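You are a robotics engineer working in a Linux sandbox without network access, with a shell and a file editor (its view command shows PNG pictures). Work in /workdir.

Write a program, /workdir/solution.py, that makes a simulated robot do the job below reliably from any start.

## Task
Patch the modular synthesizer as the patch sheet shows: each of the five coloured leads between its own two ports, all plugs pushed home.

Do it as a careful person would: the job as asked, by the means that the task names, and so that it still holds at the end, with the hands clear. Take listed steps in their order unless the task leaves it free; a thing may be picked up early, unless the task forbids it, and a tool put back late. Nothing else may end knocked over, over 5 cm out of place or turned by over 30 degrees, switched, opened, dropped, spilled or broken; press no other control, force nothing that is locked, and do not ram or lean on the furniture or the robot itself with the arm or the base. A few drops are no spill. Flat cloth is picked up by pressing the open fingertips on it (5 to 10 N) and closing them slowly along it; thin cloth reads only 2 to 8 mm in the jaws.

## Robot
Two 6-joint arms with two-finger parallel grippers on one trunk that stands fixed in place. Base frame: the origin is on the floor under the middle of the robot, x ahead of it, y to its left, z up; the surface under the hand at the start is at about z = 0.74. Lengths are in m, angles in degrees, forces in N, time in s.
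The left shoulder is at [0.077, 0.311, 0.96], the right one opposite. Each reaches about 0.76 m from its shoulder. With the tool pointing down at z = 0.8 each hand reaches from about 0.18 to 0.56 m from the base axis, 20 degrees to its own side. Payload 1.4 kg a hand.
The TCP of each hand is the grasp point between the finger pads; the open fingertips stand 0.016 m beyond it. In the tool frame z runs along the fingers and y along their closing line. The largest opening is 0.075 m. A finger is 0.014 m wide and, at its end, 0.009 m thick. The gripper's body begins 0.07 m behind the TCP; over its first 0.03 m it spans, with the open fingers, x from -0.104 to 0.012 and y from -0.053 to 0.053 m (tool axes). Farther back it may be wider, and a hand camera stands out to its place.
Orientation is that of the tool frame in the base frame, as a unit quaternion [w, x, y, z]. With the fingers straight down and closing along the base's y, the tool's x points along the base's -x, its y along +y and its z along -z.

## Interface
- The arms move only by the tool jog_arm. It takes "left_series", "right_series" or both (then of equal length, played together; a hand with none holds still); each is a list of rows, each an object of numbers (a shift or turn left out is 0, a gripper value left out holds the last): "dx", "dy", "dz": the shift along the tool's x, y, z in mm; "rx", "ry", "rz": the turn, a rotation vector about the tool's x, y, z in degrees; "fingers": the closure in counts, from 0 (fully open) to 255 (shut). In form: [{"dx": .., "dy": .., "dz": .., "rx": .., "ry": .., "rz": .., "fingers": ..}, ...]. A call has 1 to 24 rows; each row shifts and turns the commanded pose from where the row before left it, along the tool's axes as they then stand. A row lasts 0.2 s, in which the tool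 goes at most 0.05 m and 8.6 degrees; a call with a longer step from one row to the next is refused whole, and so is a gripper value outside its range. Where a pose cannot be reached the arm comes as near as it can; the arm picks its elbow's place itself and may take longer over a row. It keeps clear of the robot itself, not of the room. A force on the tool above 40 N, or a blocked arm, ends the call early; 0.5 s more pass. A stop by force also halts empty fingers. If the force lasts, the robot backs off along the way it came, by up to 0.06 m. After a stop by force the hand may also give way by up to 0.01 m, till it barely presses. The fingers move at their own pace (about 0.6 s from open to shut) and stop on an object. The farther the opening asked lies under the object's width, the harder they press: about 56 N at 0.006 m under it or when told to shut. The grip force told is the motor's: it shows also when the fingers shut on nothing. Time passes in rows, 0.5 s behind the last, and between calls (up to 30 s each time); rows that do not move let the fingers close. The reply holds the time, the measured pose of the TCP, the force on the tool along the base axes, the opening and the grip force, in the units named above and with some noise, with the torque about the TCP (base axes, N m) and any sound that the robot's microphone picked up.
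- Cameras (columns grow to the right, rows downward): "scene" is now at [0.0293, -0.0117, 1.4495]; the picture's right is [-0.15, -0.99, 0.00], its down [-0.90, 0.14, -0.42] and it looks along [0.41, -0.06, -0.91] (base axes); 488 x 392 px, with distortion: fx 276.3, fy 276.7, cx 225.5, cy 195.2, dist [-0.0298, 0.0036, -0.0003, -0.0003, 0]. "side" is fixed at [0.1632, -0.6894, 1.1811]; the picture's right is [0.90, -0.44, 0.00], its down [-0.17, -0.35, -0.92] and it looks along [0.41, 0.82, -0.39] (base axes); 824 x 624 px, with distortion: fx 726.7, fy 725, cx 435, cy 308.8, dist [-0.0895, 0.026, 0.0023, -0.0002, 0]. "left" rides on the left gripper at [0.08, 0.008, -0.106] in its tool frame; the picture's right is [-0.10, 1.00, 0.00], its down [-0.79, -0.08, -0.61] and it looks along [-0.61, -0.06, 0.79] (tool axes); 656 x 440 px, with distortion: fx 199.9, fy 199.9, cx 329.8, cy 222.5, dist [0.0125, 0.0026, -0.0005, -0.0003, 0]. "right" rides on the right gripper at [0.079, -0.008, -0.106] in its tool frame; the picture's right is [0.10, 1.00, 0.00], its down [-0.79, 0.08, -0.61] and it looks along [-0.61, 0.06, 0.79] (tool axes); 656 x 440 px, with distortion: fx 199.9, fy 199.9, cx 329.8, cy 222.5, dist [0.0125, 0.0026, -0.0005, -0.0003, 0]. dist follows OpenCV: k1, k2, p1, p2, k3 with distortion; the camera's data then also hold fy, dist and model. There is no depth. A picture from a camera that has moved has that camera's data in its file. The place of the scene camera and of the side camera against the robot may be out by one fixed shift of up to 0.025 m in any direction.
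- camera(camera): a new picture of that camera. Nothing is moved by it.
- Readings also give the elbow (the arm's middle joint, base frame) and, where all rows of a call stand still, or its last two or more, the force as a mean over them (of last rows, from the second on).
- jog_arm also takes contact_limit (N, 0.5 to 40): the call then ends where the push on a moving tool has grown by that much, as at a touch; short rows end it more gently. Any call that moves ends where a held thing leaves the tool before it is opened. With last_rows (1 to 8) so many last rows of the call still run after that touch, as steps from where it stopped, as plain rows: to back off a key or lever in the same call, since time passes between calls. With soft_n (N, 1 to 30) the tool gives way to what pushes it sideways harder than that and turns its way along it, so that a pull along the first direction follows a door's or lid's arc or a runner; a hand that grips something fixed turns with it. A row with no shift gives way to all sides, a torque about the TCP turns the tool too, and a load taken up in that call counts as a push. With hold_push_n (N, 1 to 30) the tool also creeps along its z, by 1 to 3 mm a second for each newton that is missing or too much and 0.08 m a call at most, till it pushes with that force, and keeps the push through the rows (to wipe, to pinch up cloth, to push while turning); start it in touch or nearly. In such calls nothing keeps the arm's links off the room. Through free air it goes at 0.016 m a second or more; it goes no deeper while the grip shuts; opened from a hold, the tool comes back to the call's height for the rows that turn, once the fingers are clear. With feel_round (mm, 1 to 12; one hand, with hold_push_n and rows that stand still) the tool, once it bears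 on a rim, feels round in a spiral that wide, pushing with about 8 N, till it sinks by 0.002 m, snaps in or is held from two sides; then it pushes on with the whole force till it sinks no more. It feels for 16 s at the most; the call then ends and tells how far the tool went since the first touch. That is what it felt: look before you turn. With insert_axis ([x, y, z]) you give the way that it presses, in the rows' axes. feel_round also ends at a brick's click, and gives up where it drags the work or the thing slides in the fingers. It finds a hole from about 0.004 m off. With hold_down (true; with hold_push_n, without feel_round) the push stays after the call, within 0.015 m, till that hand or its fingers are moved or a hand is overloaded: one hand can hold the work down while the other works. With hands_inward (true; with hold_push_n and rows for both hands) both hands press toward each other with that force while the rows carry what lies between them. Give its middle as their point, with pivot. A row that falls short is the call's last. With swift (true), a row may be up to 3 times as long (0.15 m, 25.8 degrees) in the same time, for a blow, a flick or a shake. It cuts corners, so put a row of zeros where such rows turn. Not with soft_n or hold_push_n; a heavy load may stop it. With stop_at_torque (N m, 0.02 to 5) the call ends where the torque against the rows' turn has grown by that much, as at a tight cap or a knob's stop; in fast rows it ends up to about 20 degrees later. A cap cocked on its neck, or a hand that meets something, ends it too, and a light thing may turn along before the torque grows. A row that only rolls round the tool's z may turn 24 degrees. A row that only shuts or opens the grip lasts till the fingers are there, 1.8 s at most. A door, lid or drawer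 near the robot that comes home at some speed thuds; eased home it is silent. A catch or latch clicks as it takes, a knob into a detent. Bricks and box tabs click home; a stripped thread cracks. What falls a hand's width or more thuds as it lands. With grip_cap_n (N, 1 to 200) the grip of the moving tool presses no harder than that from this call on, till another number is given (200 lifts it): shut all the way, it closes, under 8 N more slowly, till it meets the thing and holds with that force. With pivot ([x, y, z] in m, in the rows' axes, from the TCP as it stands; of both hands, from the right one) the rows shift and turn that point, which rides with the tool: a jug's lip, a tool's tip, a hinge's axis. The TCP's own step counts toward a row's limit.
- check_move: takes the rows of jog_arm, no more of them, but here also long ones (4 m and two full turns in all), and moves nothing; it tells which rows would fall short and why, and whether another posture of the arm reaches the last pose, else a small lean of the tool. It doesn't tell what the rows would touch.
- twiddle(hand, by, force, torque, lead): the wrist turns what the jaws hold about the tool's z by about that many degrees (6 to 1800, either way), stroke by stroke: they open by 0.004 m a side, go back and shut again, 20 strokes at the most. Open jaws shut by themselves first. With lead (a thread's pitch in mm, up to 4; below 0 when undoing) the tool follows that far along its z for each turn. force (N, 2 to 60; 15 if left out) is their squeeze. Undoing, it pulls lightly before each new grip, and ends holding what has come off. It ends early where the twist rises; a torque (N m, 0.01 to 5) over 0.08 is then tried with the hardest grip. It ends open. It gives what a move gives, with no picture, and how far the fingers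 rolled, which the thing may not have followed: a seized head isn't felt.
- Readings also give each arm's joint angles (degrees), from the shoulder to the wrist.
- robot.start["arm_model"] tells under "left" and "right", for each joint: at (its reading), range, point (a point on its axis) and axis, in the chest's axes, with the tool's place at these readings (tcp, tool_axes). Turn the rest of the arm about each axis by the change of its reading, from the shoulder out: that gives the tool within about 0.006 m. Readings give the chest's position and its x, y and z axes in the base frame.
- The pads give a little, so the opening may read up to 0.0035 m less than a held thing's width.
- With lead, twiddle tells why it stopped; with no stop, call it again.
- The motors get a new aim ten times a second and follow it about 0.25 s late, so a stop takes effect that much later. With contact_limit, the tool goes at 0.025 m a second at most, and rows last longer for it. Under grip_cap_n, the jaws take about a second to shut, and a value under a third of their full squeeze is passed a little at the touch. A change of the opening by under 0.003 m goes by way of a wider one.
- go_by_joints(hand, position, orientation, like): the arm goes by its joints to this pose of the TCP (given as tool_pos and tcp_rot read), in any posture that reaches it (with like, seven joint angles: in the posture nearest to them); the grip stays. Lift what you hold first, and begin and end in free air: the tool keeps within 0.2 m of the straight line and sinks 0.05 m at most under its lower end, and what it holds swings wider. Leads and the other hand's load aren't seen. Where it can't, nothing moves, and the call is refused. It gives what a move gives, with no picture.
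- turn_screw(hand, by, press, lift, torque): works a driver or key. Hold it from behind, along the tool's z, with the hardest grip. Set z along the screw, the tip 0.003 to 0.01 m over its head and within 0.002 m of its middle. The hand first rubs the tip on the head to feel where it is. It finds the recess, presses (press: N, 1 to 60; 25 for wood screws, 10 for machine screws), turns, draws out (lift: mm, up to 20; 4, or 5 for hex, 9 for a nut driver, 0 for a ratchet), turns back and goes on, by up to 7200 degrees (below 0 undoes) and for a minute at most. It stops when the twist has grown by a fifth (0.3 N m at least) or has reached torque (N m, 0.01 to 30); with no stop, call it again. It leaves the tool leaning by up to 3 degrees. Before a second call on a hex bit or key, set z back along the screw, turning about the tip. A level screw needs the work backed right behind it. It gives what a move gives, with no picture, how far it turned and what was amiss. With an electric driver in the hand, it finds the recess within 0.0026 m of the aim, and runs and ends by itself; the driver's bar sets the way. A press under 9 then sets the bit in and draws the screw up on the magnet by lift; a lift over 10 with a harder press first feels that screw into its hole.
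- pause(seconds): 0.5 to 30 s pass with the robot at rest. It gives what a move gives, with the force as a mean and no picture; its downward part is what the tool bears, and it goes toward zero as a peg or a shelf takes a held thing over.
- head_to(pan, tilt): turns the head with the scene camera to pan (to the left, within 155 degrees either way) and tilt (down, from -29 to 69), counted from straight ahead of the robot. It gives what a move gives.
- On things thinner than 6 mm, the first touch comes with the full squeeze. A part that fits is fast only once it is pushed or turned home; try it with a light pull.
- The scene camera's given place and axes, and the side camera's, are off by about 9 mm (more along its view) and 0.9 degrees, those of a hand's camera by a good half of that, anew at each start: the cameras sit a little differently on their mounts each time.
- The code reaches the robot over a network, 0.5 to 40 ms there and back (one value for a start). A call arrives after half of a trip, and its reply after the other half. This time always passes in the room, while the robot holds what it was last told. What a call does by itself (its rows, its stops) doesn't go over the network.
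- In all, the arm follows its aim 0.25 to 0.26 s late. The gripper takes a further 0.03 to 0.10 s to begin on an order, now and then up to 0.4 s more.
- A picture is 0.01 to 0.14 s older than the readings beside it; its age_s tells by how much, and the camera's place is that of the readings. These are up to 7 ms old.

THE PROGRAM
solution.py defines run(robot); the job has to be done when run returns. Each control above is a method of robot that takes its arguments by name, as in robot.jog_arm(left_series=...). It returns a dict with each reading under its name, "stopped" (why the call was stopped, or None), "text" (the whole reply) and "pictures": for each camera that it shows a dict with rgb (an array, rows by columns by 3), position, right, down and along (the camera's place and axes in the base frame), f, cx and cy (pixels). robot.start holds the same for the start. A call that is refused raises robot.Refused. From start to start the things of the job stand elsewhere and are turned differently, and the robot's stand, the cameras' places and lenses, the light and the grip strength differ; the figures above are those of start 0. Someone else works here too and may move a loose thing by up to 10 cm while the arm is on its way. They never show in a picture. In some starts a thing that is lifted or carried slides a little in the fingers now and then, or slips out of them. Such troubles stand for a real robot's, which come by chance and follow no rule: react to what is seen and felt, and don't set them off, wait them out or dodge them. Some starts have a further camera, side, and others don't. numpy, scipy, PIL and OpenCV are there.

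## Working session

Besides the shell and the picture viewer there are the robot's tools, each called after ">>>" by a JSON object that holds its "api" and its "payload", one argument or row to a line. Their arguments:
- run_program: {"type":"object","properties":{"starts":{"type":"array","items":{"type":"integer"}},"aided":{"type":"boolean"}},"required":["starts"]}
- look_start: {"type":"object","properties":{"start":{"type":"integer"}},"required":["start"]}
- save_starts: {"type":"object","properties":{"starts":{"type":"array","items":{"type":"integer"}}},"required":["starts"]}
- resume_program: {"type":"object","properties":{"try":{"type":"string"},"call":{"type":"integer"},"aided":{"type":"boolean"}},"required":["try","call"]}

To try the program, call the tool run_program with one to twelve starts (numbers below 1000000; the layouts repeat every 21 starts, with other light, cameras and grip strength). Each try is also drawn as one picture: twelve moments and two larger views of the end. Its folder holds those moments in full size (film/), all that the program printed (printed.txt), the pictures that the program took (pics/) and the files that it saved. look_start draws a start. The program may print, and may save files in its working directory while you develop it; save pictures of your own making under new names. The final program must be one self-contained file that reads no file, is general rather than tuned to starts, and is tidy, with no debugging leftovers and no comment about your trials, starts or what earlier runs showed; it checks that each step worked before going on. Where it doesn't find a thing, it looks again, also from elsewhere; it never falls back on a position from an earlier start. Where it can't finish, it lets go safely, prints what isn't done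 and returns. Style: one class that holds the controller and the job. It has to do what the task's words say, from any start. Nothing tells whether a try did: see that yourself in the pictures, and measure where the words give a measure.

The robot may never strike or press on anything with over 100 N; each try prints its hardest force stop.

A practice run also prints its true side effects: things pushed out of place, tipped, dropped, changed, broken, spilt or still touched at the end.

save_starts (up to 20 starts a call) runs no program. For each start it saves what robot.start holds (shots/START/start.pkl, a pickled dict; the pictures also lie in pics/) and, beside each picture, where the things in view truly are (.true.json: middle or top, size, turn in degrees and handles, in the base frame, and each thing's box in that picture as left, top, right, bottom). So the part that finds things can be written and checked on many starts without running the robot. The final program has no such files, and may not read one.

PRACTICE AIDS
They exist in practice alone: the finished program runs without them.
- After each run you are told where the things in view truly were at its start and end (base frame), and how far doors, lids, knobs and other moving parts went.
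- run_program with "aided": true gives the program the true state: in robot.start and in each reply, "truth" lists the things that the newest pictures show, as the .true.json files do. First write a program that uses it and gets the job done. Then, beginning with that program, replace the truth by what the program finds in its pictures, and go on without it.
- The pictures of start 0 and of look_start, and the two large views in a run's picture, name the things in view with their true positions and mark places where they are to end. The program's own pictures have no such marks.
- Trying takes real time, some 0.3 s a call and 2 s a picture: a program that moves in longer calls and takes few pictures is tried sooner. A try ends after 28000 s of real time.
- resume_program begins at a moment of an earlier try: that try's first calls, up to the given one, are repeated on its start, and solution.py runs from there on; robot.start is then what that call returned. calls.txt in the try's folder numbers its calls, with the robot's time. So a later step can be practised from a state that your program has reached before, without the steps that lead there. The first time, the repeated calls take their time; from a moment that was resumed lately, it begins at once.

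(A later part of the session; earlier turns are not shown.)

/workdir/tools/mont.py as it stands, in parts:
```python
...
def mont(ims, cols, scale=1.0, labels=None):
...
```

View /workdir/runs/052_start230/film.png

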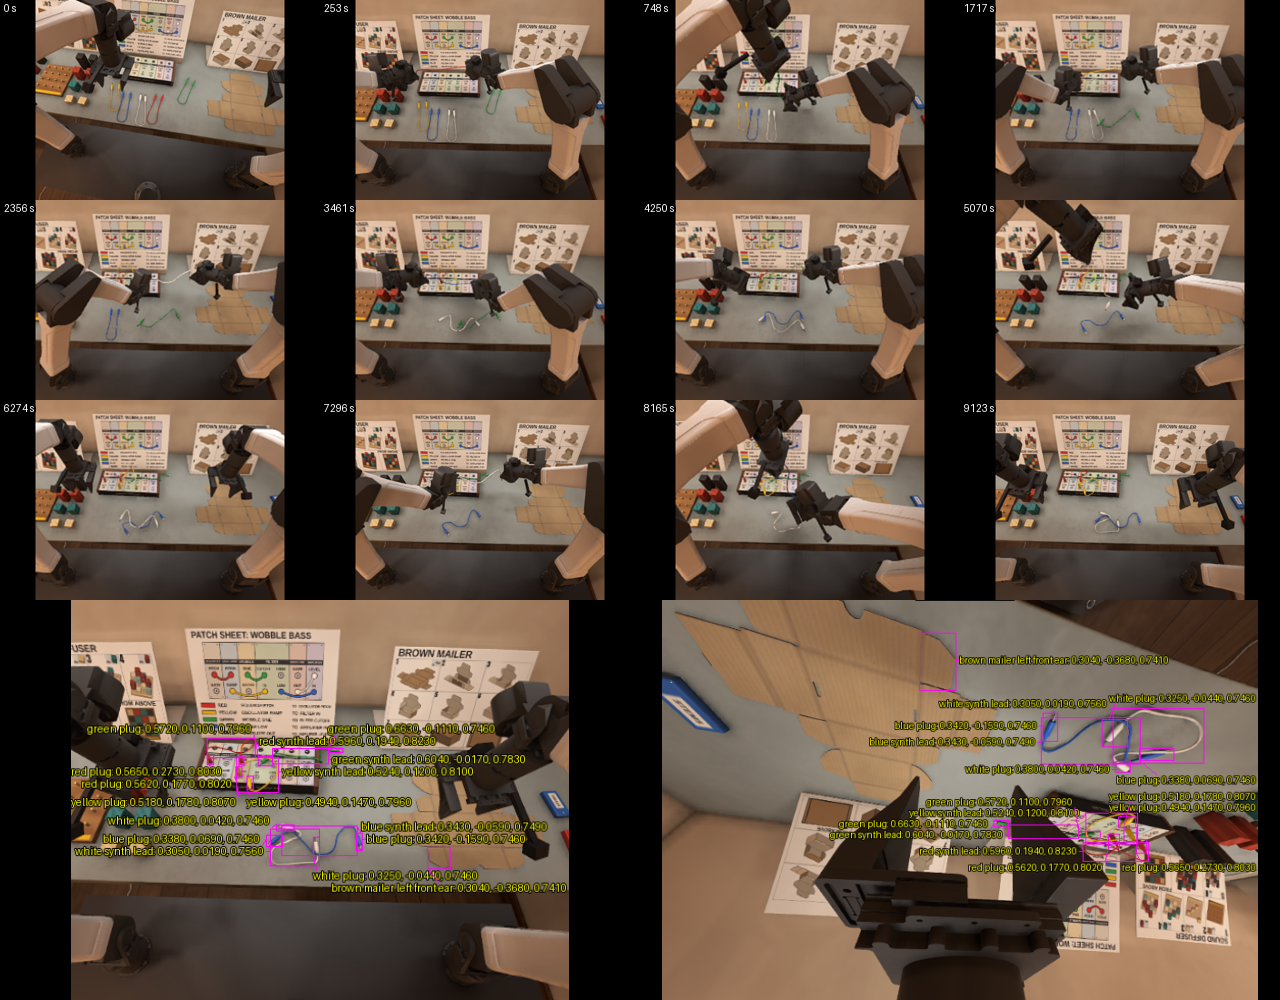

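```bash
cd /workdir && cat src/h_insert.py src/i_job.py src/z_run.py
```

```text
    # Plugging in

    def pin_tip(self, hand):
        return carry(self.pose(hand), self.arms[hand].held.tip)

    def upright(self, hand, point, yaw):
        """The stance in which the held plug stands upright with its tip at this point."""
        held = self.arms[hand].held
        return in_full([*point - carry(tool_pose([0, 0, 0, yaw, held.slant]), held.tip), yaw, held.slant])

    def bear(self, hand, points, yaw, forces):
        """Leads the pin's tip through these points, bending the soft arm so that it exerts these forces."""
        arm = self.arms[hand]
        last, path = arm.joints, []
        for point, force in zip(*np.broadcast_arrays(np.atleast_2d(points), forces)):
            arm.stance = self.upright(hand, point, yaw)
            joints = self.motor_angles(hand, tool_pose(arm.stance))
            pose, slopes = self.forward(hand, joints)
            torques = slopes.T @ np.r_[force, np.cross(pose[:3, :3] @ arm.held.tip, force)]
            lead = 0.9 * FRICTION_LAG * np.tanh((joints - last) / 0.001)
            path.append(self.forward(hand, joints + lead + torques / JOINT_STIFFNESS)[0])
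            last = joints
        return self.play({hand: path})

    def press(self, hand, yaw, *forces):
        """Bears down on the pin where it is with these forces in turn; tells whether the arm kept the last."""
        return self.bear(hand, self.pin_tip(hand), yaw, np.outer(forces, -Z))

    def set_down(self, hand, point, yaw):
        """Lifts the pin over to a point of the panel and lets it down lightly; tells where it landed."""
        self.bear(hand, [self.pin_tip(hand) + 0.003 * Z, point + 0.007 * Z, point + 0.005 * Z], yaw, np.zeros(3))
        self.settle(hand, 0.0008)
        self.bear(hand, point + np.outer([0.003, 0.001, 0.001, 0.001], Z), yaw, np.outer([0, 0, 1.5, 2.5], -Z))
        return self.pin_tip(hand)

    def sinks_in(self, hand, yaw):
        """Whether a pin that rests on the panel goes in under a light push."""
        for forces in ((8,), (10, 12)):
            kept = self.press(hand, yaw, *forces)
            depth = PANEL_Z - self.pin_tip(hand)[2] - kept * forces[-1] * FLEX
            if not 0.0004 < depth < 0.0032:
                break
        if depth > 0.015 and not self.snapped:
            self.press(hand, yaw, 0)
            self.arms[hand].held.fits = False
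            raise Setback(f"the {hand} hand's pin has missed the panel")
        return depth >= 0.0032

    def sweep(self, hand, hole, yaw):
        """Circles the pin low over a port, to shove aside a cable that may lie there."""
        ring = [hole + min(0.003 * k, 0.011) * heading(36 * k) + 0.0015 * Z for k in range(1, 17)]
        self.bear(hand, [hole + 0.01 * Z, hole + 0.004 * Z, *ring], yaw, np.zeros(3))

    def find_hole(self, hand, hole, yaw):
        """Tries the pin wherever the hole is then likeliest to be, until it can be pushed in."""
        steps = np.arange(-0.009, 0.0091, 0.0005)
        spots, drift = grid(steps, steps, 0.0), -LANDS_SHORT * heading(yaw)
        odds = (1 + ((spots / (0.003, 0.0018, 1)) ** 2).sum(axis=2)) ** -2
        spots = carry(frame(hole + drift, turn(Z, yaw)), spots)
        for _ in range(12):
            aim = spots.reshape(-1, 3)[blur(odds, 2.5).argmax()]
            landed = self.set_down(hand, aim - drift, yaw)
            if self.sinks_in(hand, yaw):
                return True
            drift += (0.5, 0.5, 0) * (landed - aim)
            odds *= 1 - 0.9 * np.exp(-(np.linalg.norm((spots - landed)[..., :2], axis=2) / 0.0018) ** 4)
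        self.press(hand, yaw, 0)
        return False

    def push_home(self, hand, yaw, most):
        """Presses harder and harder, then eases off; tells whether the plug was heard to snap in."""
        if not self.snapped:
            self.press(hand, yaw, *np.linspace(11, most, 5))
        self.press(hand, yaw, 4)
        self.press(hand, yaw, 0)
        return self.snapped

    def pull_out(self, hand, port):
        """Draws a held plug straight up out of its port."""
        yaw = self.yaws[port]
        for force in (3, 7, 11, 14, 17, 20, 23):
            self.press(hand, yaw, -force)
            if self.pin_tip(hand)[2] > PANEL_Z:
                self.standing.pop(port, None)
                self.home.discard(port)
                return self.move(pace=0.5, **{hand: self.upright(hand, self.hole(port) + 0.07 * Z, yaw)})
        self.press(hand, yaw, 0)
        self.release(hand)
        raise Setback(f"the plug in {port} is stuck")

    def grasp_standing(self, hand, colour, port):
        """Shuts fingers that stand about a plug in its port."""
        yaw, middle = self.yaws[port], np.r_[self.hole(port)[:2], self.standing[port]]
        self.move(pace=0.5, **{hand: self.around(middle, yaw, self.slant_for(hand, colour))})
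        if self.settle(hand, 0.001) > 0.008:
            raise Setback(f"the {hand} hand did not get to the {colour} plug in {port}")
        if not self.grasp(hand, plug_pose(middle, -Z, heading(yaw))):
            del self.standing[port]
            self.home.discard(port)
            raise Setback(f"the {colour} plug does not stand in {port}")

    def take_standing(self, hand, colour, port):
        """Goes to a plug that stands in its port and takes hold of it."""
        yaw, middle = self.yaws[port], np.r_[self.hole(port)[:2], self.standing[port]]
        near = self.around(middle - 0.035 * heading(yaw), yaw, self.slant_for(hand, colour))
        self.make_way(OTHER[hand], port)
        self.move(fingers=AJAR, **{hand: shifted(near, (-0.03, 0, 0.07))})
        self.watch_synth(hand)
        self.move(pace=0.6, **{hand: shifted(near, 0.005 * Z)})
        self.grasp_standing(hand, colour, port)

    def beside(self, hand, port):
        """Where a hand keeps its end of the lead while the other hand works at a port."""
        ahead = np.interp(abs(self.yaws[port]), (10, 32), (0.02, -0.02))
        return self.upright(hand, self.hole(port) + (ahead, 0.2 * SIDE[hand], 0.07), -50 * SIDE[hand])

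    def make_way(self, hand, port):
        self.move(pace=0.6, **{hand: self.beside(hand, port) if self.arms[hand].held else sided(hand, PARK)})

    def yaw_for(self, hand, port):
        """The bearing at which a hand is to work at a port."""
        for yaw in FRONT_YAWS if hand == "left" and port in PORT_NAMES[7:] else ():
            if self.reaches(hand, self.upright(hand, self.hole(port) + (0.015, -0.015, -0.012), yaw)):
                return yaw
        return PANEL_YAW * SIDE[hand]

    def hover(self, hand, colour, port, back, height):
        """Holds a plug's pin over a port, or back from it, and looks how both stand."""
        hole, yaw, other = self.hole(port), self.yaws[port], OTHER[hand]
        stance = self.upright(hand, hole - back * heading(yaw) + height * Z, yaw)
        route = {hand: shifted(stance, max(PANEL_Z + 0.04 - self.camera_place(hand, stance)[2], 0) * Z)}
        if self.arms[other].held:
            route[other] = self.beside(other, port)
        self.move(pace=0.6, **route)
        self.measure_held(hand, colour, [self.watch_synth(hand)], 0.01)
        if not self.arms[hand].held.fits or np.linalg.norm(self.hole(port) - hole) > 0.01:
            raise Setback(f"the {colour} plug or the panel has shifted")

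    def plug_in(self, hand, colour, port):
        """Brings a held plug over its port, looking on the way down, and feels it into the hole.

        A hand's own camera hardly tells how far off its plug is, so after a miss it is supposed nearer and farther.
        """
        arm = self.arms[hand]
        yaw = self.yaws[port] = self.yaw_for(hand, port)
        self.hover(hand, colour, port, 0.035, 0.06)
        sight = unit(arm.held.pose[:3, 3] - arm.mount[:3, 3])
        step = np.copysign(0.01, (GRIP - arm.held.pose[:3, 3]) @ sight - 0.003) * sight
        for shift in (0, 1, -2):
            arm.held = held_as(frame(shift * step) @ arm.held.pose)
            self.hover(hand, colour, port, 0, 0.03)
            self.snapped = False
            self.visits[port] += 1
            if self.visits[port] > 1:
                self.sweep(hand, self.hole(port), yaw)
            if self.find_hole(hand, self.hole(port), yaw):
                return self.seat(hand, colour, port)
        arm.held.fits = False
        raise Setback(f"the {colour} plug did not find {port}")

    def seat(self, hand, colour, port):
        """Pushes a plug home; one that sticks is let right itself in its port and is taken anew."""
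        for attempt, most in enumerate(PUSHES):
            self.standing[port] = self.pin_tip(hand)[2] + PIN_TIP
            if attempt:
                self.release(hand, LOOSE)
                self.grasp_standing(hand, colour, port)
            if self.push_home(hand, self.yaws[port], most):
                self.standing[port] = PANEL_Z + RIM
                self.home.add(port)
                self.release(hand)
                return self.draw_back(hand)
            miss = self.pin_tip(hand) - self.hole(port)
            if miss[2] > -0.0035 or np.linalg.norm(miss[:2]) > 0.01:
                del self.standing[port]
                self.arms[hand].held.fits = self.visits[port] == 1
                raise Setback(f"the {colour} plug came out of {port}")
        self.pull_out(hand, port)
        self.arms[hand].held.fits = False
        raise Setback(f"the {colour} plug did not go home in {port}")

    def draw_back(self, hand):
        """Takes the open fingers away from a standing plug, tipping them down so that its cable slides off."""
        arm = self.arms[hand]
        yaw, pitch = arm.stance[3:5]
        self.move(pace=0.6, **{hand: [[*arm.stance[:3] - back * heading(yaw) + up * Z, yaw, pitch - tip]
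                                      for back, up, tip in ((0.05, 0.012, 17), (0.12, 0.045, 30))]})
        self.go_by_joints(hand, arm.command)

    # The job

    def advance(self, colour):
        """Does the next thing that a lead needs, as things stand."""
        ports, holders = dict(zip(HANDS, PATCH[colour])), self.holders()
        plugged = [hand for hand in HANDS if ports[hand] in self.standing]
        loose = [hand for hand in plugged if ports[hand] not in self.home]
        poor = [hand for hand in holders if not self.arms[hand].held.fits]
        if loose:
            if loose[0] not in holders:
                self.take_standing(loose[0], colour, ports[loose[0]])
            self.snapped = False
            self.seat(loose[0], colour, ports[loose[0]])
        elif plugged and (poor or not holders):
            self.withdraw(colour)
        elif not holders:
            self.pick_up(colour)
        elif len(holders) + len(plugged) == 1:
            self.take_hanging(OTHER[holders[0]], colour)
        elif poor:
            self.let_dangle(min(poor, key=lambda hand: self.arms[hand].held.slant))
        else:
            if not plugged:
                self.inspect(colour)
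            if all(self.arms[hand].held.fits for hand in holders):
                self.plug_in(holders[0], colour, ports[holders[0]])

    def withdraw(self, colour):
        """Pulls out the next of a lead's plugs."""
        hand, port = next((hand, port) for hand, port in zip(HANDS, PATCH[colour]) if port in self.standing)
        if not self.arms[hand].held:
            self.take_standing(hand, colour, port)
        self.pull_out(hand, port)

    def stand_clear(self, colour):
        """After a setback, takes the hands off the table and the panel."""
        for (hand, arm), port in zip(self.arms.items(), PATCH[colour]):
            arm.stance = stance_of(self.pose(hand))
            if not arm.held:
                self.release(hand)
                if arm.stance[4] > 45:
                    self.draw_back(hand)
            elif port in self.standing:
                continue
            self.move(pace=0.5, **{hand: [*arm.stance[:2], max(arm.stance[2], 0.89), *arm.stance[3:]]})
            self.go_by_joints(hand, arm.command)

    def let_go(self, colour):
        """Frees both hands of a lead; one that is not plugged in is laid on the table."""
        if len(self.holders()) > 1 and self.is_out(colour):
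            self.let_dangle(min(HANDS, key=lambda hand: self.arms[hand].held.slant))
        for hand in self.holders():
            if self.is_out(colour):
                self.hang_up(hand)
                self.put_down(hand)
            else:
                self.release(hand)
                self.draw_back(hand)

    def attempt(self, step, *details):
        """Runs a step and tells whether it worked."""
        try:
            step(*details)
            return True
        except (Setback, self.robot.Refused, np.linalg.LinAlgError, cv2.error) as setback:
            print(f"Setback: {setback}.")
            return False

    def is_patched(self, colour):
        return self.home.issuperset(PATCH[colour])

    def is_out(self, colour):
        return self.standing.keys().isdisjoint(PATCH[colour])

    def persist(self, step, colour, done):
        """Repeats a step on a lead till it is done, or gives up after many tries or a few bumps; tells which."""
        self.tried, self.kinked, self.bumps = [], False, 0
        for _ in range(25):
            if done(colour) or self.bumps > 3:
                break
            if not self.attempt(step, colour):
                self.attempt(self.stand_clear, colour)
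        if not self.attempt(self.let_go, colour):
            for hand in self.holders():
                self.attempt(self.release, hand)
        return done(colour)

    def patch(self, colour):
        if all(self.persist(self.withdraw, other, self.is_out) for other in IN_THE_WAY.get(colour, ())):
            self.persist(self.advance, colour, self.is_patched)

    def sight_plug(self, view, colour, port):
        """How well a view shows a plug in this port, for each of the heights at which it may stand.

        A white plug hardly shows against the panel: it gets the benefit of the doubt, and its snap counts for more.
        """
        scores = []
        for rise in RISES:
            middle = self.hole(port) + (RIM + rise) * Z
            guess = plug_pose(middle, -Z, unit(middle - view.pose[:3, 3]))
            spread = [0.0003, 0.0005 + rise / 10, 0.001, 0.02 + 4 * rise, 0.02]
            _, (share,) = self.fit_plug([view], colour, guess, spread)
            scores.append(share - (rise > 0) * (0.12 if colour == "white" else 0.05))
        return scores

    def check_plugs(self):
        """Looks along the panel, from more places if in doubt, and strikes off plugs that are missing or stand high."""
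        plugs, scores = [(colour, port) for colour in PATCH for port in PATCH[colour]], []
        for stance in CHECKS:
            self.move(fingers=OPEN, **{hand: sided(hand, stance) for hand in HANDS})
            scores += [[self.sight_plug(view, *plug) for plug in plugs] for view in map(self.look, HANDS) if view.marks]
            if len(scores) > 2:
                present, rises = np.max(scores, axis=(0, 2)) > 0.27, RISES[np.mean(scores, axis=0).argmax(axis=1)]
                if present.all() and not rises.any():
                    return
        if len(scores) < 4:
            raise Setback("the panel shows too poorly for the plugs to be checked by sight")
        for (_, port), there, rise in zip(plugs, present, rises):
            if not there:
                self.home.discard(port)
                self.standing.pop(port, None)
            elif rise:
                self.home.discard(port)
                self.standing[port] = PANEL_Z + RIM + rise

    def park(self):
        self.move(fingers=OPEN, **{hand: sided(hand, PARK) for hand in HANDS})

    def work(self):
        if any(self.attempt(self.prepare) for _ in range(3)):
            for _ in range(2):
                for colour in PATCH:
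                    if not self.is_patched(colour):
                        self.patch(colour)
                self.attempt(self.check_plugs)
                if all(map(self.is_patched, PATCH)):
                    break
        self.attempt(self.park)
        undone = [colour for colour in PATCH if not self.is_patched(colour)]
        print(f"Not patched: {', '.join(undone)}." if undone else "All five leads are patched.")


def run(robot):
    Patcher(robot).work()
```

```bash
cd /workdir && cat src/b_panel.py | sed -n 32,200p; cat src/d_calib.py; cat tools/off.py; cat v/p.py
```

```text
                points=np.array(model["point"])[used] + chest, axes=unit(np.array(model["axis"])[used]),
                tool=frame(np.array(model["tcp"]) + chest,
                           Rotation.from_matrix(np.array(model["tool_axes"]).T).as_matrix()))
        self.take_readings(robot.start)
        for hand, arm in self.arms.items():
            arm.command, arm.stance = arm.read, stance_of(arm.read)
            arm.mount = np.linalg.inv(arm.read) @ make_view(robot.start["pictures"][hand]).pose

    # Seeing the panel

    def find_synth(self, view):
        """The panel's pose and the match's quality, from a wide view."""
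        step = 0.0025
        template = cv2.resize(blur(self.texture, 5), None, fx=TEXEL / step, fy=TEXEL / step,
                              interpolation=cv2.INTER_AREA)
        template = template - blur(template, 5)
        xs, ys = np.arange(-0.25, 0.25, step), np.arange(-0.5, 0.5, step)
        best = (-1, None)
        for yaw in range(-45, 46, 2):
            plane = frame([0.55, 0, PANEL_Z], turn(Z, yaw))
            flat = sample(view.grey, project(view, carry(plane, grid(xs, ys, 0.0))))
            place, score = peak(cv2.matchTemplate(flat - blur(flat, 5), template, cv2.TM_CCOEFF_NORMED))
            if score > best[0]:
                middle = place[::-1] * step + (xs[0], ys[0]) + TEXTURE_HALF
                best = (score, plane @ frame([*middle, 0]))
        return best[1], best[0]

    def render_panel(self, view, pose):
        """How the panel would look from a camera at this pose."""
        local = np.linalg.inv(pose) @ self.synth
        x, y = TEXEL / 2 - np.array(TEXTURE_HALF)
        to_panel = np.array([[0, TEXEL, x], [TEXEL, 0, y], [0, 0, 1]])
        finer = np.array([[3, 0, 1], [0, 5, 2], [0, 0, 1]])
        height, width = view.grey.shape
        image = cv2.warpPerspective(self.texture, finer @ view.lens @ local[:3, [0, 1, 3]] @ to_panel,
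                                    (3 * width, 5 * height), borderValue=0.3)
        return blur(cv2.resize(image, (width, height), interpolation=cv2.INTER_AREA), 0.7)

    def match_marks(self, view, pose, reach):
        """Finds the panel's marks within about reach of their places: points, pixels, and errors in pixels."""
        expected = self.render_panel(view, pose)
        limit = np.array(view.grey.shape[::-1])
        covered = [tuple(PORTS[port][:2]) for port in self.standing]
        found = []
        for x, y, length, width, error in MARKS:
            point = carry(self.synth, (x, y, 0))
            corners = grid(x + np.array([-length, length]), y + np.array([-width, width]), 0.0)
            box = project(view, carry(self.synth, corners), pose)
            low, high = np.floor(box.min((0, 1)) - 3).astype(int), np.ceil(box.max((0, 1)) + 4).astype(int)
            if (x, y) in covered or (low < 0).any() or (high > limit).any() or (high - low).min() < 10:
                continue
            scale = view.lens[0, 0] / ((point - pose[:3, 3]) @ pose[:3, 2])
            margin = int(2 + reach * (scale + 500))
            first, last = np.maximum(low - margin, 0), np.minimum(high + margin, limit)
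            place, score = peak(cv2.matchTemplate(
                view.grey[first[1]:last[1], first[0]:last[0]],
                expected[low[1]:high[1], low[0]:high[0]], cv2.TM_CCOEFF_NORMED))
            if score > 0.55:
                found.append([*point, *project(view, point, pose) + place + first - low,
                              np.hypot(0.2, scale * error) / score ** 2])
        found = np.reshape(found, (-1, 6))
        return found[:, :3], found[:, 3:5], found[:, 5]

    def register(self, view, reach):
        """The marks of the panel (its own axes) that agree on one camera pose, with their pixels and errors."""
        pose = view.pose
        spread = np.r_[[0.012] * 3, [0.05] * 3]
        for reach, slack in ((reach, 7), (0.004, 3.5), (0.001, 2.5)):
            points, pixels, errors = self.match_marks(view, pose, reach)
            if len(points) < 4:
                return None

            def misses(x):
                return (project(view, points, nudge(pose, x * spread)) - pixels) / errors[:, None]
            now = misses(np.zeros(6))
            slopes = np.stack([(misses(1e-3 * d) - now) * 1e3 for d in np.eye(6)], axis=-1)
            triples = np.array(list(combinations(range(len(points)), 3)))
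            a, b = slopes[triples].reshape(-1, 6, 6), -now[triples].reshape(-1, 6, 1)
            guesses = np.linalg.solve(a.transpose(0, 2, 1) @ a + 2 * np.eye(6), a.transpose(0, 2, 1) @ b)[..., 0]
            gaps = np.linalg.norm(np.einsum("nij,gj->gni", slopes, guesses) + now, axis=-1)
            votes = np.maximum(1 - (gaps / slack) ** 2, 0).sum(1) - 0.1 * (guesses ** 2).sum(1)
            good = gaps[votes.argmax()] < slack
            offset = twist_between(view.pose, pose) / spread
            pose = nudge(pose, spread * least_squares(lambda x: np.r_[misses(x)[good].ravel(), 0.7 * (x + offset)],
                                                      guesses[votes.argmax()], loss="soft_l1").x)
        good = np.linalg.norm(misses(np.zeros(6)), axis=1) < 2.5
        if good.sum() < 6:
            return None
        return SimpleNamespace(points=carry(np.linalg.inv(self.synth), points[good]), pixels=pixels[good],
                               errors=errors[good], pose=pose)

    # Knowing where the synthesizer, the hands and their cameras truly are

    @property
    def synth(self):
        return frame([*self.state[:2], PANEL_Z], turn(Z, np.degrees(self.state[2])))

    def hole(self, port):
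        return carry(self.synth, PORTS[port])

    def off_synth(self, points):
        """How far points lie outside the synthesizer's outline."""
        return (abs(carry(np.linalg.inv(self.synth), points)[..., :2]) - SYNTH_HALF).max(axis=-1)

    def pose(self, hand):
        """Where the tool truly is, as far as the pictures have shown."""
        arm = self.arms[hand]
        return self.forward(hand, arm.joints + arm.sag + self.state[OFFSET[hand]] + self.state[PLAY[hand]])[0]

    def mount(self, hand):
        return nudge(self.arms[hand].mount, self.state[MOUNT[hand]])

    def forget_play(self, hand, travel):
        """The farther a joint has turned, the less is known of where it lies in its play."""
        kept = np.ones(len(self.state))
        kept[PLAY[hand]] = np.exp(-abs(travel) / 0.03)
        self.state *= kept
        self.doubt *= np.outer(kept, kept)
        self.doubt[PLAY[hand], PLAY[hand]] += np.diag((1 - kept[PLAY[hand]] ** 2) * PLAY_SPREAD ** 2)

    def forget_synth(self, pose):
        self.state[SYNTH] = *pose[:2, 3], np.radians(bearing(pose[:3, 0]))
        self.doubt[SYNTH], self.doubt[:, SYNTH] = 0, 0
        self.doubt[SYNTH, SYNTH] = np.diag(SYNTH_SPREAD ** 2)

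    def learn(self, misses, parts):
        """A Kalman step on misses (in standard deviations) that depend on these parts of the state."""
        before = self.state.copy()
        for _ in range(3):
            now = misses()
            slopes = np.zeros((len(now), len(before)))
            for k in np.r_[parts]:
                self.state[k] += 1e-5
                slopes[:, k] = (misses() - now) / 1e-5
                self.state[k] -= 1e-5
            gain = np.linalg.solve(slopes @ self.doubt @ slopes.T + np.eye(len(now)), slopes @ self.doubt).T
            self.state = before + gain @ (slopes @ (self.state - before) - now)
        step = self.state - before
        surprise = step @ np.linalg.solve(self.doubt + 1e-14 * np.eye(len(step)), step)
        self.doubt = self.doubt - gain @ slopes @ self.doubt
        self.doubt = (self.doubt + self.doubt.T) / 2
        return surprise

    def learn_from_panel(self, hand, view, marks):
        def misses():
            pixels = project(view, carry(self.synth, marks.points), self.pose(hand) @ self.mount(hand))
            return ((pixels - marks.pixels) / marks.errors[:, None]).ravel()
        return self.learn(misses, (SYNTH, OFFSET[hand], PLAY[hand], MOUNT[hand]))

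    def learn_from_fingertips(self, hand, view, pixels):
        self.learn(lambda: (project(view, FINGERTIPS, self.mount(hand)) - pixels).ravel() / 0.5, (MOUNT[hand],))

    def find_fingertips(self, views):
        """Where the two open fingertips show: they alone are dark in every view."""
        grey = np.max([view.grey / np.median(view.grey) for view in views], axis=0)
        cx, cy = views[0].lens[:2, 2].astype(int)
        top, left, zoom = cy - 70, cx - 100, 4
        grey = cv2.resize(grey[top:cy + 40, left:cx + 100], None, fx=zoom, fy=zoom, interpolation=cv2.INTER_CUBIC)
        dark, light = np.percentile(grey[-30 * zoom:], 15), np.median(grey[:50 * zoom])
        _, labels = cv2.connectedComponents((grey < 0.55 * dark + 0.45 * light).astype(np.uint8))
        tips = []
        for first in (0, 100 * zoom):
            half = labels[:, first:first + 100 * zoom]
            counts = np.bincount(half[-1], minlength=2)
            rows, columns = np.nonzero(half == 1 + counts[1:].argmax())
            if not len(rows):
                return None
            apex = np.array([first + columns[rows < rows.min() + 2 * zoom].mean(), rows.min()])
            tips.append((apex + 0.5) / zoom - 0.5 + (left, top))
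        return np.array(tips)
import sys,glob,pickle,json,time,numpy as np,cv2
sys.path.insert(0,'/workdir/tools')
from mont import mont
np.set_printoptions(precision=4,suppress=True,linewidth=200)
exec(''.join(open(f).read() for f in sorted(glob.glob('/workdir/src/[a-y]_*.py'))))
TEX=draw_panel()
def loadv(name):
    P=pickle.load(open(name+'.pkl','rb')); P['rgb']=cv2.imread(name+'.png')[...,::-1].copy(); v=make_view(P); v.P=P; return v
def bare():
    s=Patcher.__new__(Patcher); s.texture=TEX; return s
def show(rgb,g=0.7): return np.ascontiguousarray((255*rgb.clip(0,1)**g).astype(np.uint8)[...,::-1])
def fmt(t): return f"{(t[:3]*1000).round(1)} {np.degrees(t[3:]).round(2)}"
class Rb: pass
def fresh(start):
    r=Rb(); r.start=pickle.load(open(f'/workdir/shots/{start}/start.pkl','rb')); return Patcher(r)
def runviews(d,*pats):
    """views of a run (lazily) with poses from the stored controller state"""
    for f in sorted(glob.glob(d+'/[0-9]*.pkl')):
        if pats and not any(p in f.split('/')[-1] for p in pats): continue
        v=loadv(f[:-4]); v.name=f.split('/')[-1][:-4]; v.cam=v.name.split('_')[1]; s=bare(); s.__dict__.update(v.P['ctl']); [a.__dict__.setdefault('sag',0) for a in s.arms.values()]; v.s=s; v.run=d.split('start')[-1]
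        if v.cam in HANDS: v.pose=s.pose(v.cam)@s.mount(v.cam); v.marks=None; v.table=s.table.get(v.cam)
        yield v
def truth(v,col):
    st=v.P['synth_true']; M=v.s.synth@np.linalg.inv(st) if st is not None else np.eye(4)
    return [(carry(M,t['centre']),M[:3,:3]@heading(t['yaw']+90),t['tilt']) for t in v.P['truth'] or [] if t['name']==col+' plug']
def crop(v,plug,agree=None,edges=None,r=36,z=4):
    px,n=outline(v,plug[:3,3],plug[:3,2]); c=np.round(project(v,plug[:3,3])).astype(int)
    im=cv2.copyMakeBorder(show(v.rgb),200,200,200,200,0)[c[1]+200-r-12:c[1]+200+r+12,c[0]+200-r:c[0]+200+r]
    if im.shape[:2]!=(2*r+24,2*r): return np.zeros(((2*r+24)*z,2*r*z,3),np.uint8)
    im=cv2.resize(im,None,fx=z,fy=z,interpolation=cv2.INTER_CUBIC)
    for k,p in enumerate(px):
        q=((p-c+(r,r+12)+.5)*z-.5).round().astype(int); cv2.circle(im,tuple(map(int,q)),1,(0,255,0) if agree is None or agree[k]>.25 else (255,0,255),-1)
    return im[::-1,::-1].copy()
import cv2,numpy as np,glob,sys
sys.path.insert(0,'/workdir/tools')
from mont import mont
d='/workdir/runs/'+sys.argv[1]+'/pics/'
fs=sum([sorted(glob.glob(d+p+'_*.png')) for p in sys.argv[2:]],[])
ims=[cv2.imread(f) for f in fs]
ims=[cv2.resize(i[::-1,::-1][0:340,130:530].copy(),(400,340)) if 'left' in f or 'right' in f else cv2.resize(i,(400,340)) for i,f in zip(ims,fs)]
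im=mont(ims,4,1,[f.split('/')[-1][:-4] for f in fs])
cv2.imwrite('/workdir/v/a.png',(255*(im/255)**0.7).astype(np.uint8))
```

```bash
cd /workdir && cat src/e_look.py | sed -n 1,400p | grep -n "def " ; grep -n "def prepare" -A32 src/*.py | cut -d- -f3- ; sed -n 1,30p runs/052_start230/calls.txt; cat runs/052_start230/pics/006_left.json
```

```text
2:    def picture(self, camera):
7:    def place_view(self, hand, view, reach=0.012):
19:    def look(self, hand):
22:    def watch_synth(self, hand):
32:    def prepare(self):
src/e_look.py:32:    def prepare(self):
        """Parks the arms, finds the synthesizer and learns how arms and cameras truly stand."""
        for hand, arm in self.arms.items():
            self.go_by_joints(hand, tool_pose(sided(hand, PARK)))
            arm.stance = stance_of(arm.command)
        for pan, tilt in HEAD_VIEWS:
            self.robot.head_to(pan=pan, tilt=tilt)
            seen, quality = self.find_synth(self.picture("scene"))
            if quality > 0.3:
                break
        else:
            raise Setback("the synthesizer is not to be seen")
        self.forget_synth(seen)
        views = {hand: [make_view(self.robot.start["pictures"][hand])] for hand in HANDS}
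        for stance in SURVEY:
            self.move(fingers=OPEN, **{hand: sided(hand, stance) for hand in HANDS})
            for hand in HANDS:
                views[hand].append(self.place_view(hand, self.picture(hand), 0.025))
        if sum(bool(view.marks) for hand in HANDS for view in views[hand][1:]) < 3:
            raise Setback("the panel's ports are not to be made out")
        self.head_error = self.synth @ np.linalg.inv(seen)
        for hand in HANDS:
            self.table[hand] = self.table_colour(views[hand][1])
            tips = self.find_fingertips(views[hand])
            if tips is not None:
                self.learn_from_fingertips(hand, views[hand][0], tips)
1 2.2 s go_by_joints
2 3.2 s go_by_joints
3 4.3 s head_to
4 4.4 s camera
5 6.4 s jog_arm
6 6.5 s camera
7 7.5 s camera
8 10.4 s jog_arm
9 10.5 s camera
10 11.1 s camera
11 13.9 s jog_arm
12 13.9 s camera
13 14.5 s camera
14 16.6 s jog_arm
15 16.6 s camera
16 18.2 s camera
17 21.0 s jog_arm
18 22.9 s jog_arm
19 23.0 s camera
20 25.1 s jog_arm
21 25.9 s jog_arm
22 26.6 s jog_arm
23 27.4 s jog_arm
24 28.1 s jog_arm
25 31.1 s jog_arm
26 32.1 s jog_arm
27 37.6 s jog_arm
28 41.1 s pause
29 44.0 s jog_arm
30 44.0 s camera
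{"position": [0.3054, 0.1987, 1.0704], "right": [0.2719, 0.9623, 0.012], "down": [0.6356, -0.1889, 0.7485], "along": [0.7226, -0.1959, -0.663], "f": 199.9, "cx": 329.8, "cy": 222.5, "fy": 199.9, "dist": [0.0125, 0.0026, -0.0005, -0.0003, 0], "model": "radial", "age_s": 0.042}
```

```bash
cd /workdir && sed -n 1,32p src/e_look.py; sed -n 1,110p src/c_motion.py; python - <<'E'
import cv2,numpy as np,sys
sys.path.insert(0,'tools')
from mont import mont
d='runs/052_start230/pics/'
fs=['006_left','007_right','010_left','011_right','013_left','014_right']
ims=[cv2.imread(d+f+'.png')[::-1,::-1].copy() for f in fs]
cv2.imwrite('v/a.png',mont(ims,2,1,fs))
E
```

```text
    def picture(self, camera):
        view = make_view(self.robot.camera(camera=camera)["pictures"][camera])
        view.table = self.table.get(camera)
        return view

    def place_view(self, hand, view, reach=0.012):
        """Gives a hand's view its true pose, learning from the panel where that shows well."""
        view.pose = self.pose(hand) @ self.mount(hand)
        view.marks = self.register(view, reach) if view.pose[2, 3] > PANEL_Z + 0.028 else None
        if view.marks:
            known = self.state.copy(), self.doubt.copy()
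            view.surprise = self.learn_from_panel(hand, view, view.marks)
            if view.surprise > 40:
                (self.state, self.doubt), view.marks = known, None
            view.pose = self.pose(hand) @ self.mount(hand)
        return view

    def look(self, hand):
        return self.place_view(hand, self.picture(hand))

    def watch_synth(self, hand):
        """A look that has to show the panel; if that isn't where it was, the head seeks it anew."""
        view = self.look(hand)
        if not view.marks:
            pose, quality = self.find_synth(self.picture("scene"))
            self.forget_synth(self.head_error @ pose if quality > 0.3 else self.synth)
            if not self.place_view(hand, view, 0.025).marks:
                raise Setback("the panel is not where it was")
        return view

    def prepare(self):

    # Moving the arms

    def forward(self, hand, joints):
        """The tool's pose at these joint angles, and its twist per joint."""
        arm = self.arms[hand]
        turns = Rotation.from_rotvec(arm.axes * (joints - arm.zero)[:, None]).as_matrix()
        moved, points, axes = np.eye(4), [], []
        for point, axis, rotation in zip(arm.points, arm.axes, turns):
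            points.append(carry(moved, point))
            axes.append(moved[:3, :3] @ axis)
            moved = moved @ frame(point - rotation @ point, rotation)
        pose = moved @ arm.tool
        return pose, np.vstack([np.cross(axes, pose[:3, 3] - points).T, np.transpose(axes)])

    def inverse(self, hand, pose, joints, error=0.0):
        """Joint angles that come nearest to a pose, and by how much they miss it."""
        arm = self.arms[hand]
        weights = np.r_[1, 1, 1, 0.2, 0.2, 0.2]
        low, high = arm.limits.T + error + np.radians([[4, 4, 15, 4, 4, 4], [-4] * 6])
        for _ in range(30):
            reached, slopes = self.forward(hand, joints)
            miss = weights * twist_between(reached, pose)
            if np.linalg.norm(miss) < 2e-5:
                break
            slopes = slopes * weights[:, None]
            for _ in range(2):
                step = np.linalg.solve(slopes.T @ slopes + 1e-5 * np.eye(6), slopes.T @ miss)
                slopes = slopes * np.where(step > 0, joints < high, joints > low)
            joints = np.clip(joints + step * min(1, 0.35 / abs(step).max()), low, high)
        return joints, np.linalg.norm(miss)

    def sag(self, hand, joints):
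        pose, slopes = self.forward(hand, joints)
        return SAG * (slopes.T @ np.r_[-Z, np.cross(0.09 * pose[:3, 2], Z)])

    def take_readings(self, reply):
        for hand, arm in self.arms.items():
            w, x, y, z = reply[hand + "_tcp_rot"]
            arm.read = frame(reply[hand + "_tool_pos"], Rotation.from_quat([x, y, z, w]).as_matrix())
            told = np.radians(reply[hand + "_joint angles"])[[0, 1, 3, 4, 5, 6]]
            joints = self.inverse(hand, arm.read, told)[0]
            self.forget_play(hand, joints - arm.joints)
            arm.joints, arm.sag = joints, self.sag(hand, joints)
            arm.width = reply[hand + "_width"]
            arm.force = np.array(reply[hand + "_force"])
        self.snapped |= any(line.startswith("heard") and "snap" in line for line in reply["text"].splitlines())

    def play(self, paths, fingers=None):
        """Sends commanded poses as rows, cutting long steps; tells whether they ran to the end."""
        steps = list(zip(*paths.values()))
        while steps:
            series = {hand: [] for hand in paths}
            while steps and max(map(len, series.values())) < 24:
                twists = [twist_between(self.arms[hand].command, pose) for hand, pose in zip(paths, steps[0])]
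                cuts = int(np.linalg.norm(np.reshape(twists, (-1, 2, 3)) / [[0.047], [0.142]], axis=2).max()) + 1
                for hand, twist in zip(paths, twists):
                    series[hand].append(self.next_row(hand, twist / cuts, fingers))
                steps = steps[cuts == 1:]
            reply = self.robot.jog_arm(**{hand + "_series": rows for hand, rows in series.items()})
            self.take_readings(reply)
            for hand in paths:
                arm = self.arms[hand]
                if reply["stopped"]:
                    arm.command, arm.stance = arm.read, stance_of(self.pose(hand))
                elif hand + " hand out of reach" in reply["text"]:
                    self.go_by_joints(hand, arm.read)
            self.check_grips()
            if reply["stopped"]:
                return False
        return True

    def next_row(self, hand, twist, fingers):
        arm = self.arms[hand]
        step = np.linalg.inv(arm.command) @ nudge(arm.command, twist)
        arm.command = arm.command @ step
        values = np.r_[1000 * step[:3, 3], Rotation.from_matrix(step[:3, :3]).as_rotvec(degrees=True)]
        row = dict(zip(("dx", "dy", "dz", "rx", "ry", "rz"), map(float, values)))
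        return row if fingers is None else {**row, "fingers": fingers}

    def go_by_joints(self, hand, pose):
        """Commands a pose outright, so that it is known again what the rows add to."""
        arm = self.arms[hand]
        x, y, z, w = Rotation.from_matrix(pose[:3, :3]).as_quat().tolist()
        like = np.insert(np.degrees(self.inverse(hand, pose, arm.joints)[0]), 2, 0).tolist()
        try:
            self.take_readings(self.robot.go_by_joints(
                hand=hand, position=pose[:3, 3].tolist(), orientation=[w, x, y, z], like=like))
            arm.command = pose
        except self.robot.Refused:
            arm.command = arm.read

    def has_hold(self, hand, held):
        least, most = CABLE_WIDTHS if held.by_cable else PLUG_WIDTHS
        return least < self.arms[hand].width < most

    def check_grips(self):
        for hand, arm in self.arms.items():
            if arm.held and not self.has_hold(hand, arm.held):
                arm.held = None
                raise Setback(f"the {hand} hand lost its plug")

    def motor_angles(self, hand, pose):
        """The joint readings at which the tool truly has this pose."""
        arm = self.arms[hand]
        error = self.state[OFFSET[hand]] + self.state[PLAY[hand]]
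        joints = self.inverse(hand, pose, arm.joints + error, error)[0]
        return joints - error - self.sag(hand, joints)

    def move(self, pace=1.0, fingers=None, **routes):
```

View /workdir/v/a.png

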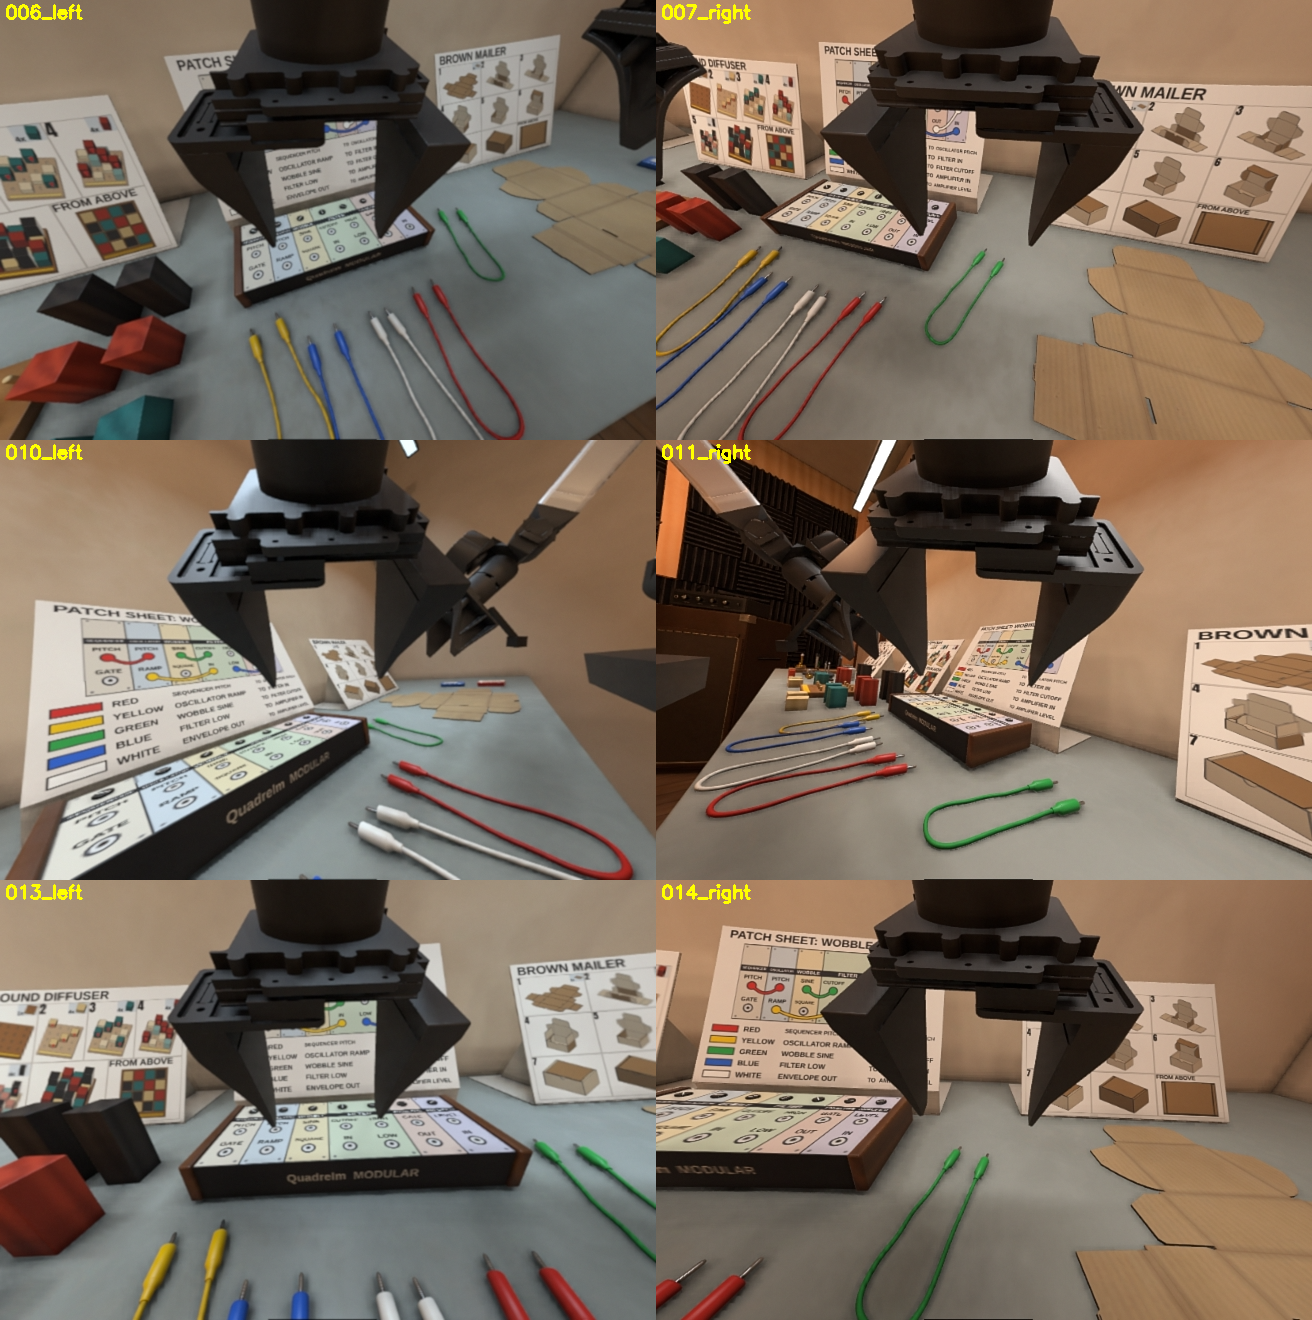

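>>> {"api": "save_starts", "payload": {
  "starts": [230]
}}

```text
shots/230: start.pkl, pics/000_scene.true.json, pics/000_right.true.json, pics/000_left.true.json, pics/000_side.true.json
```

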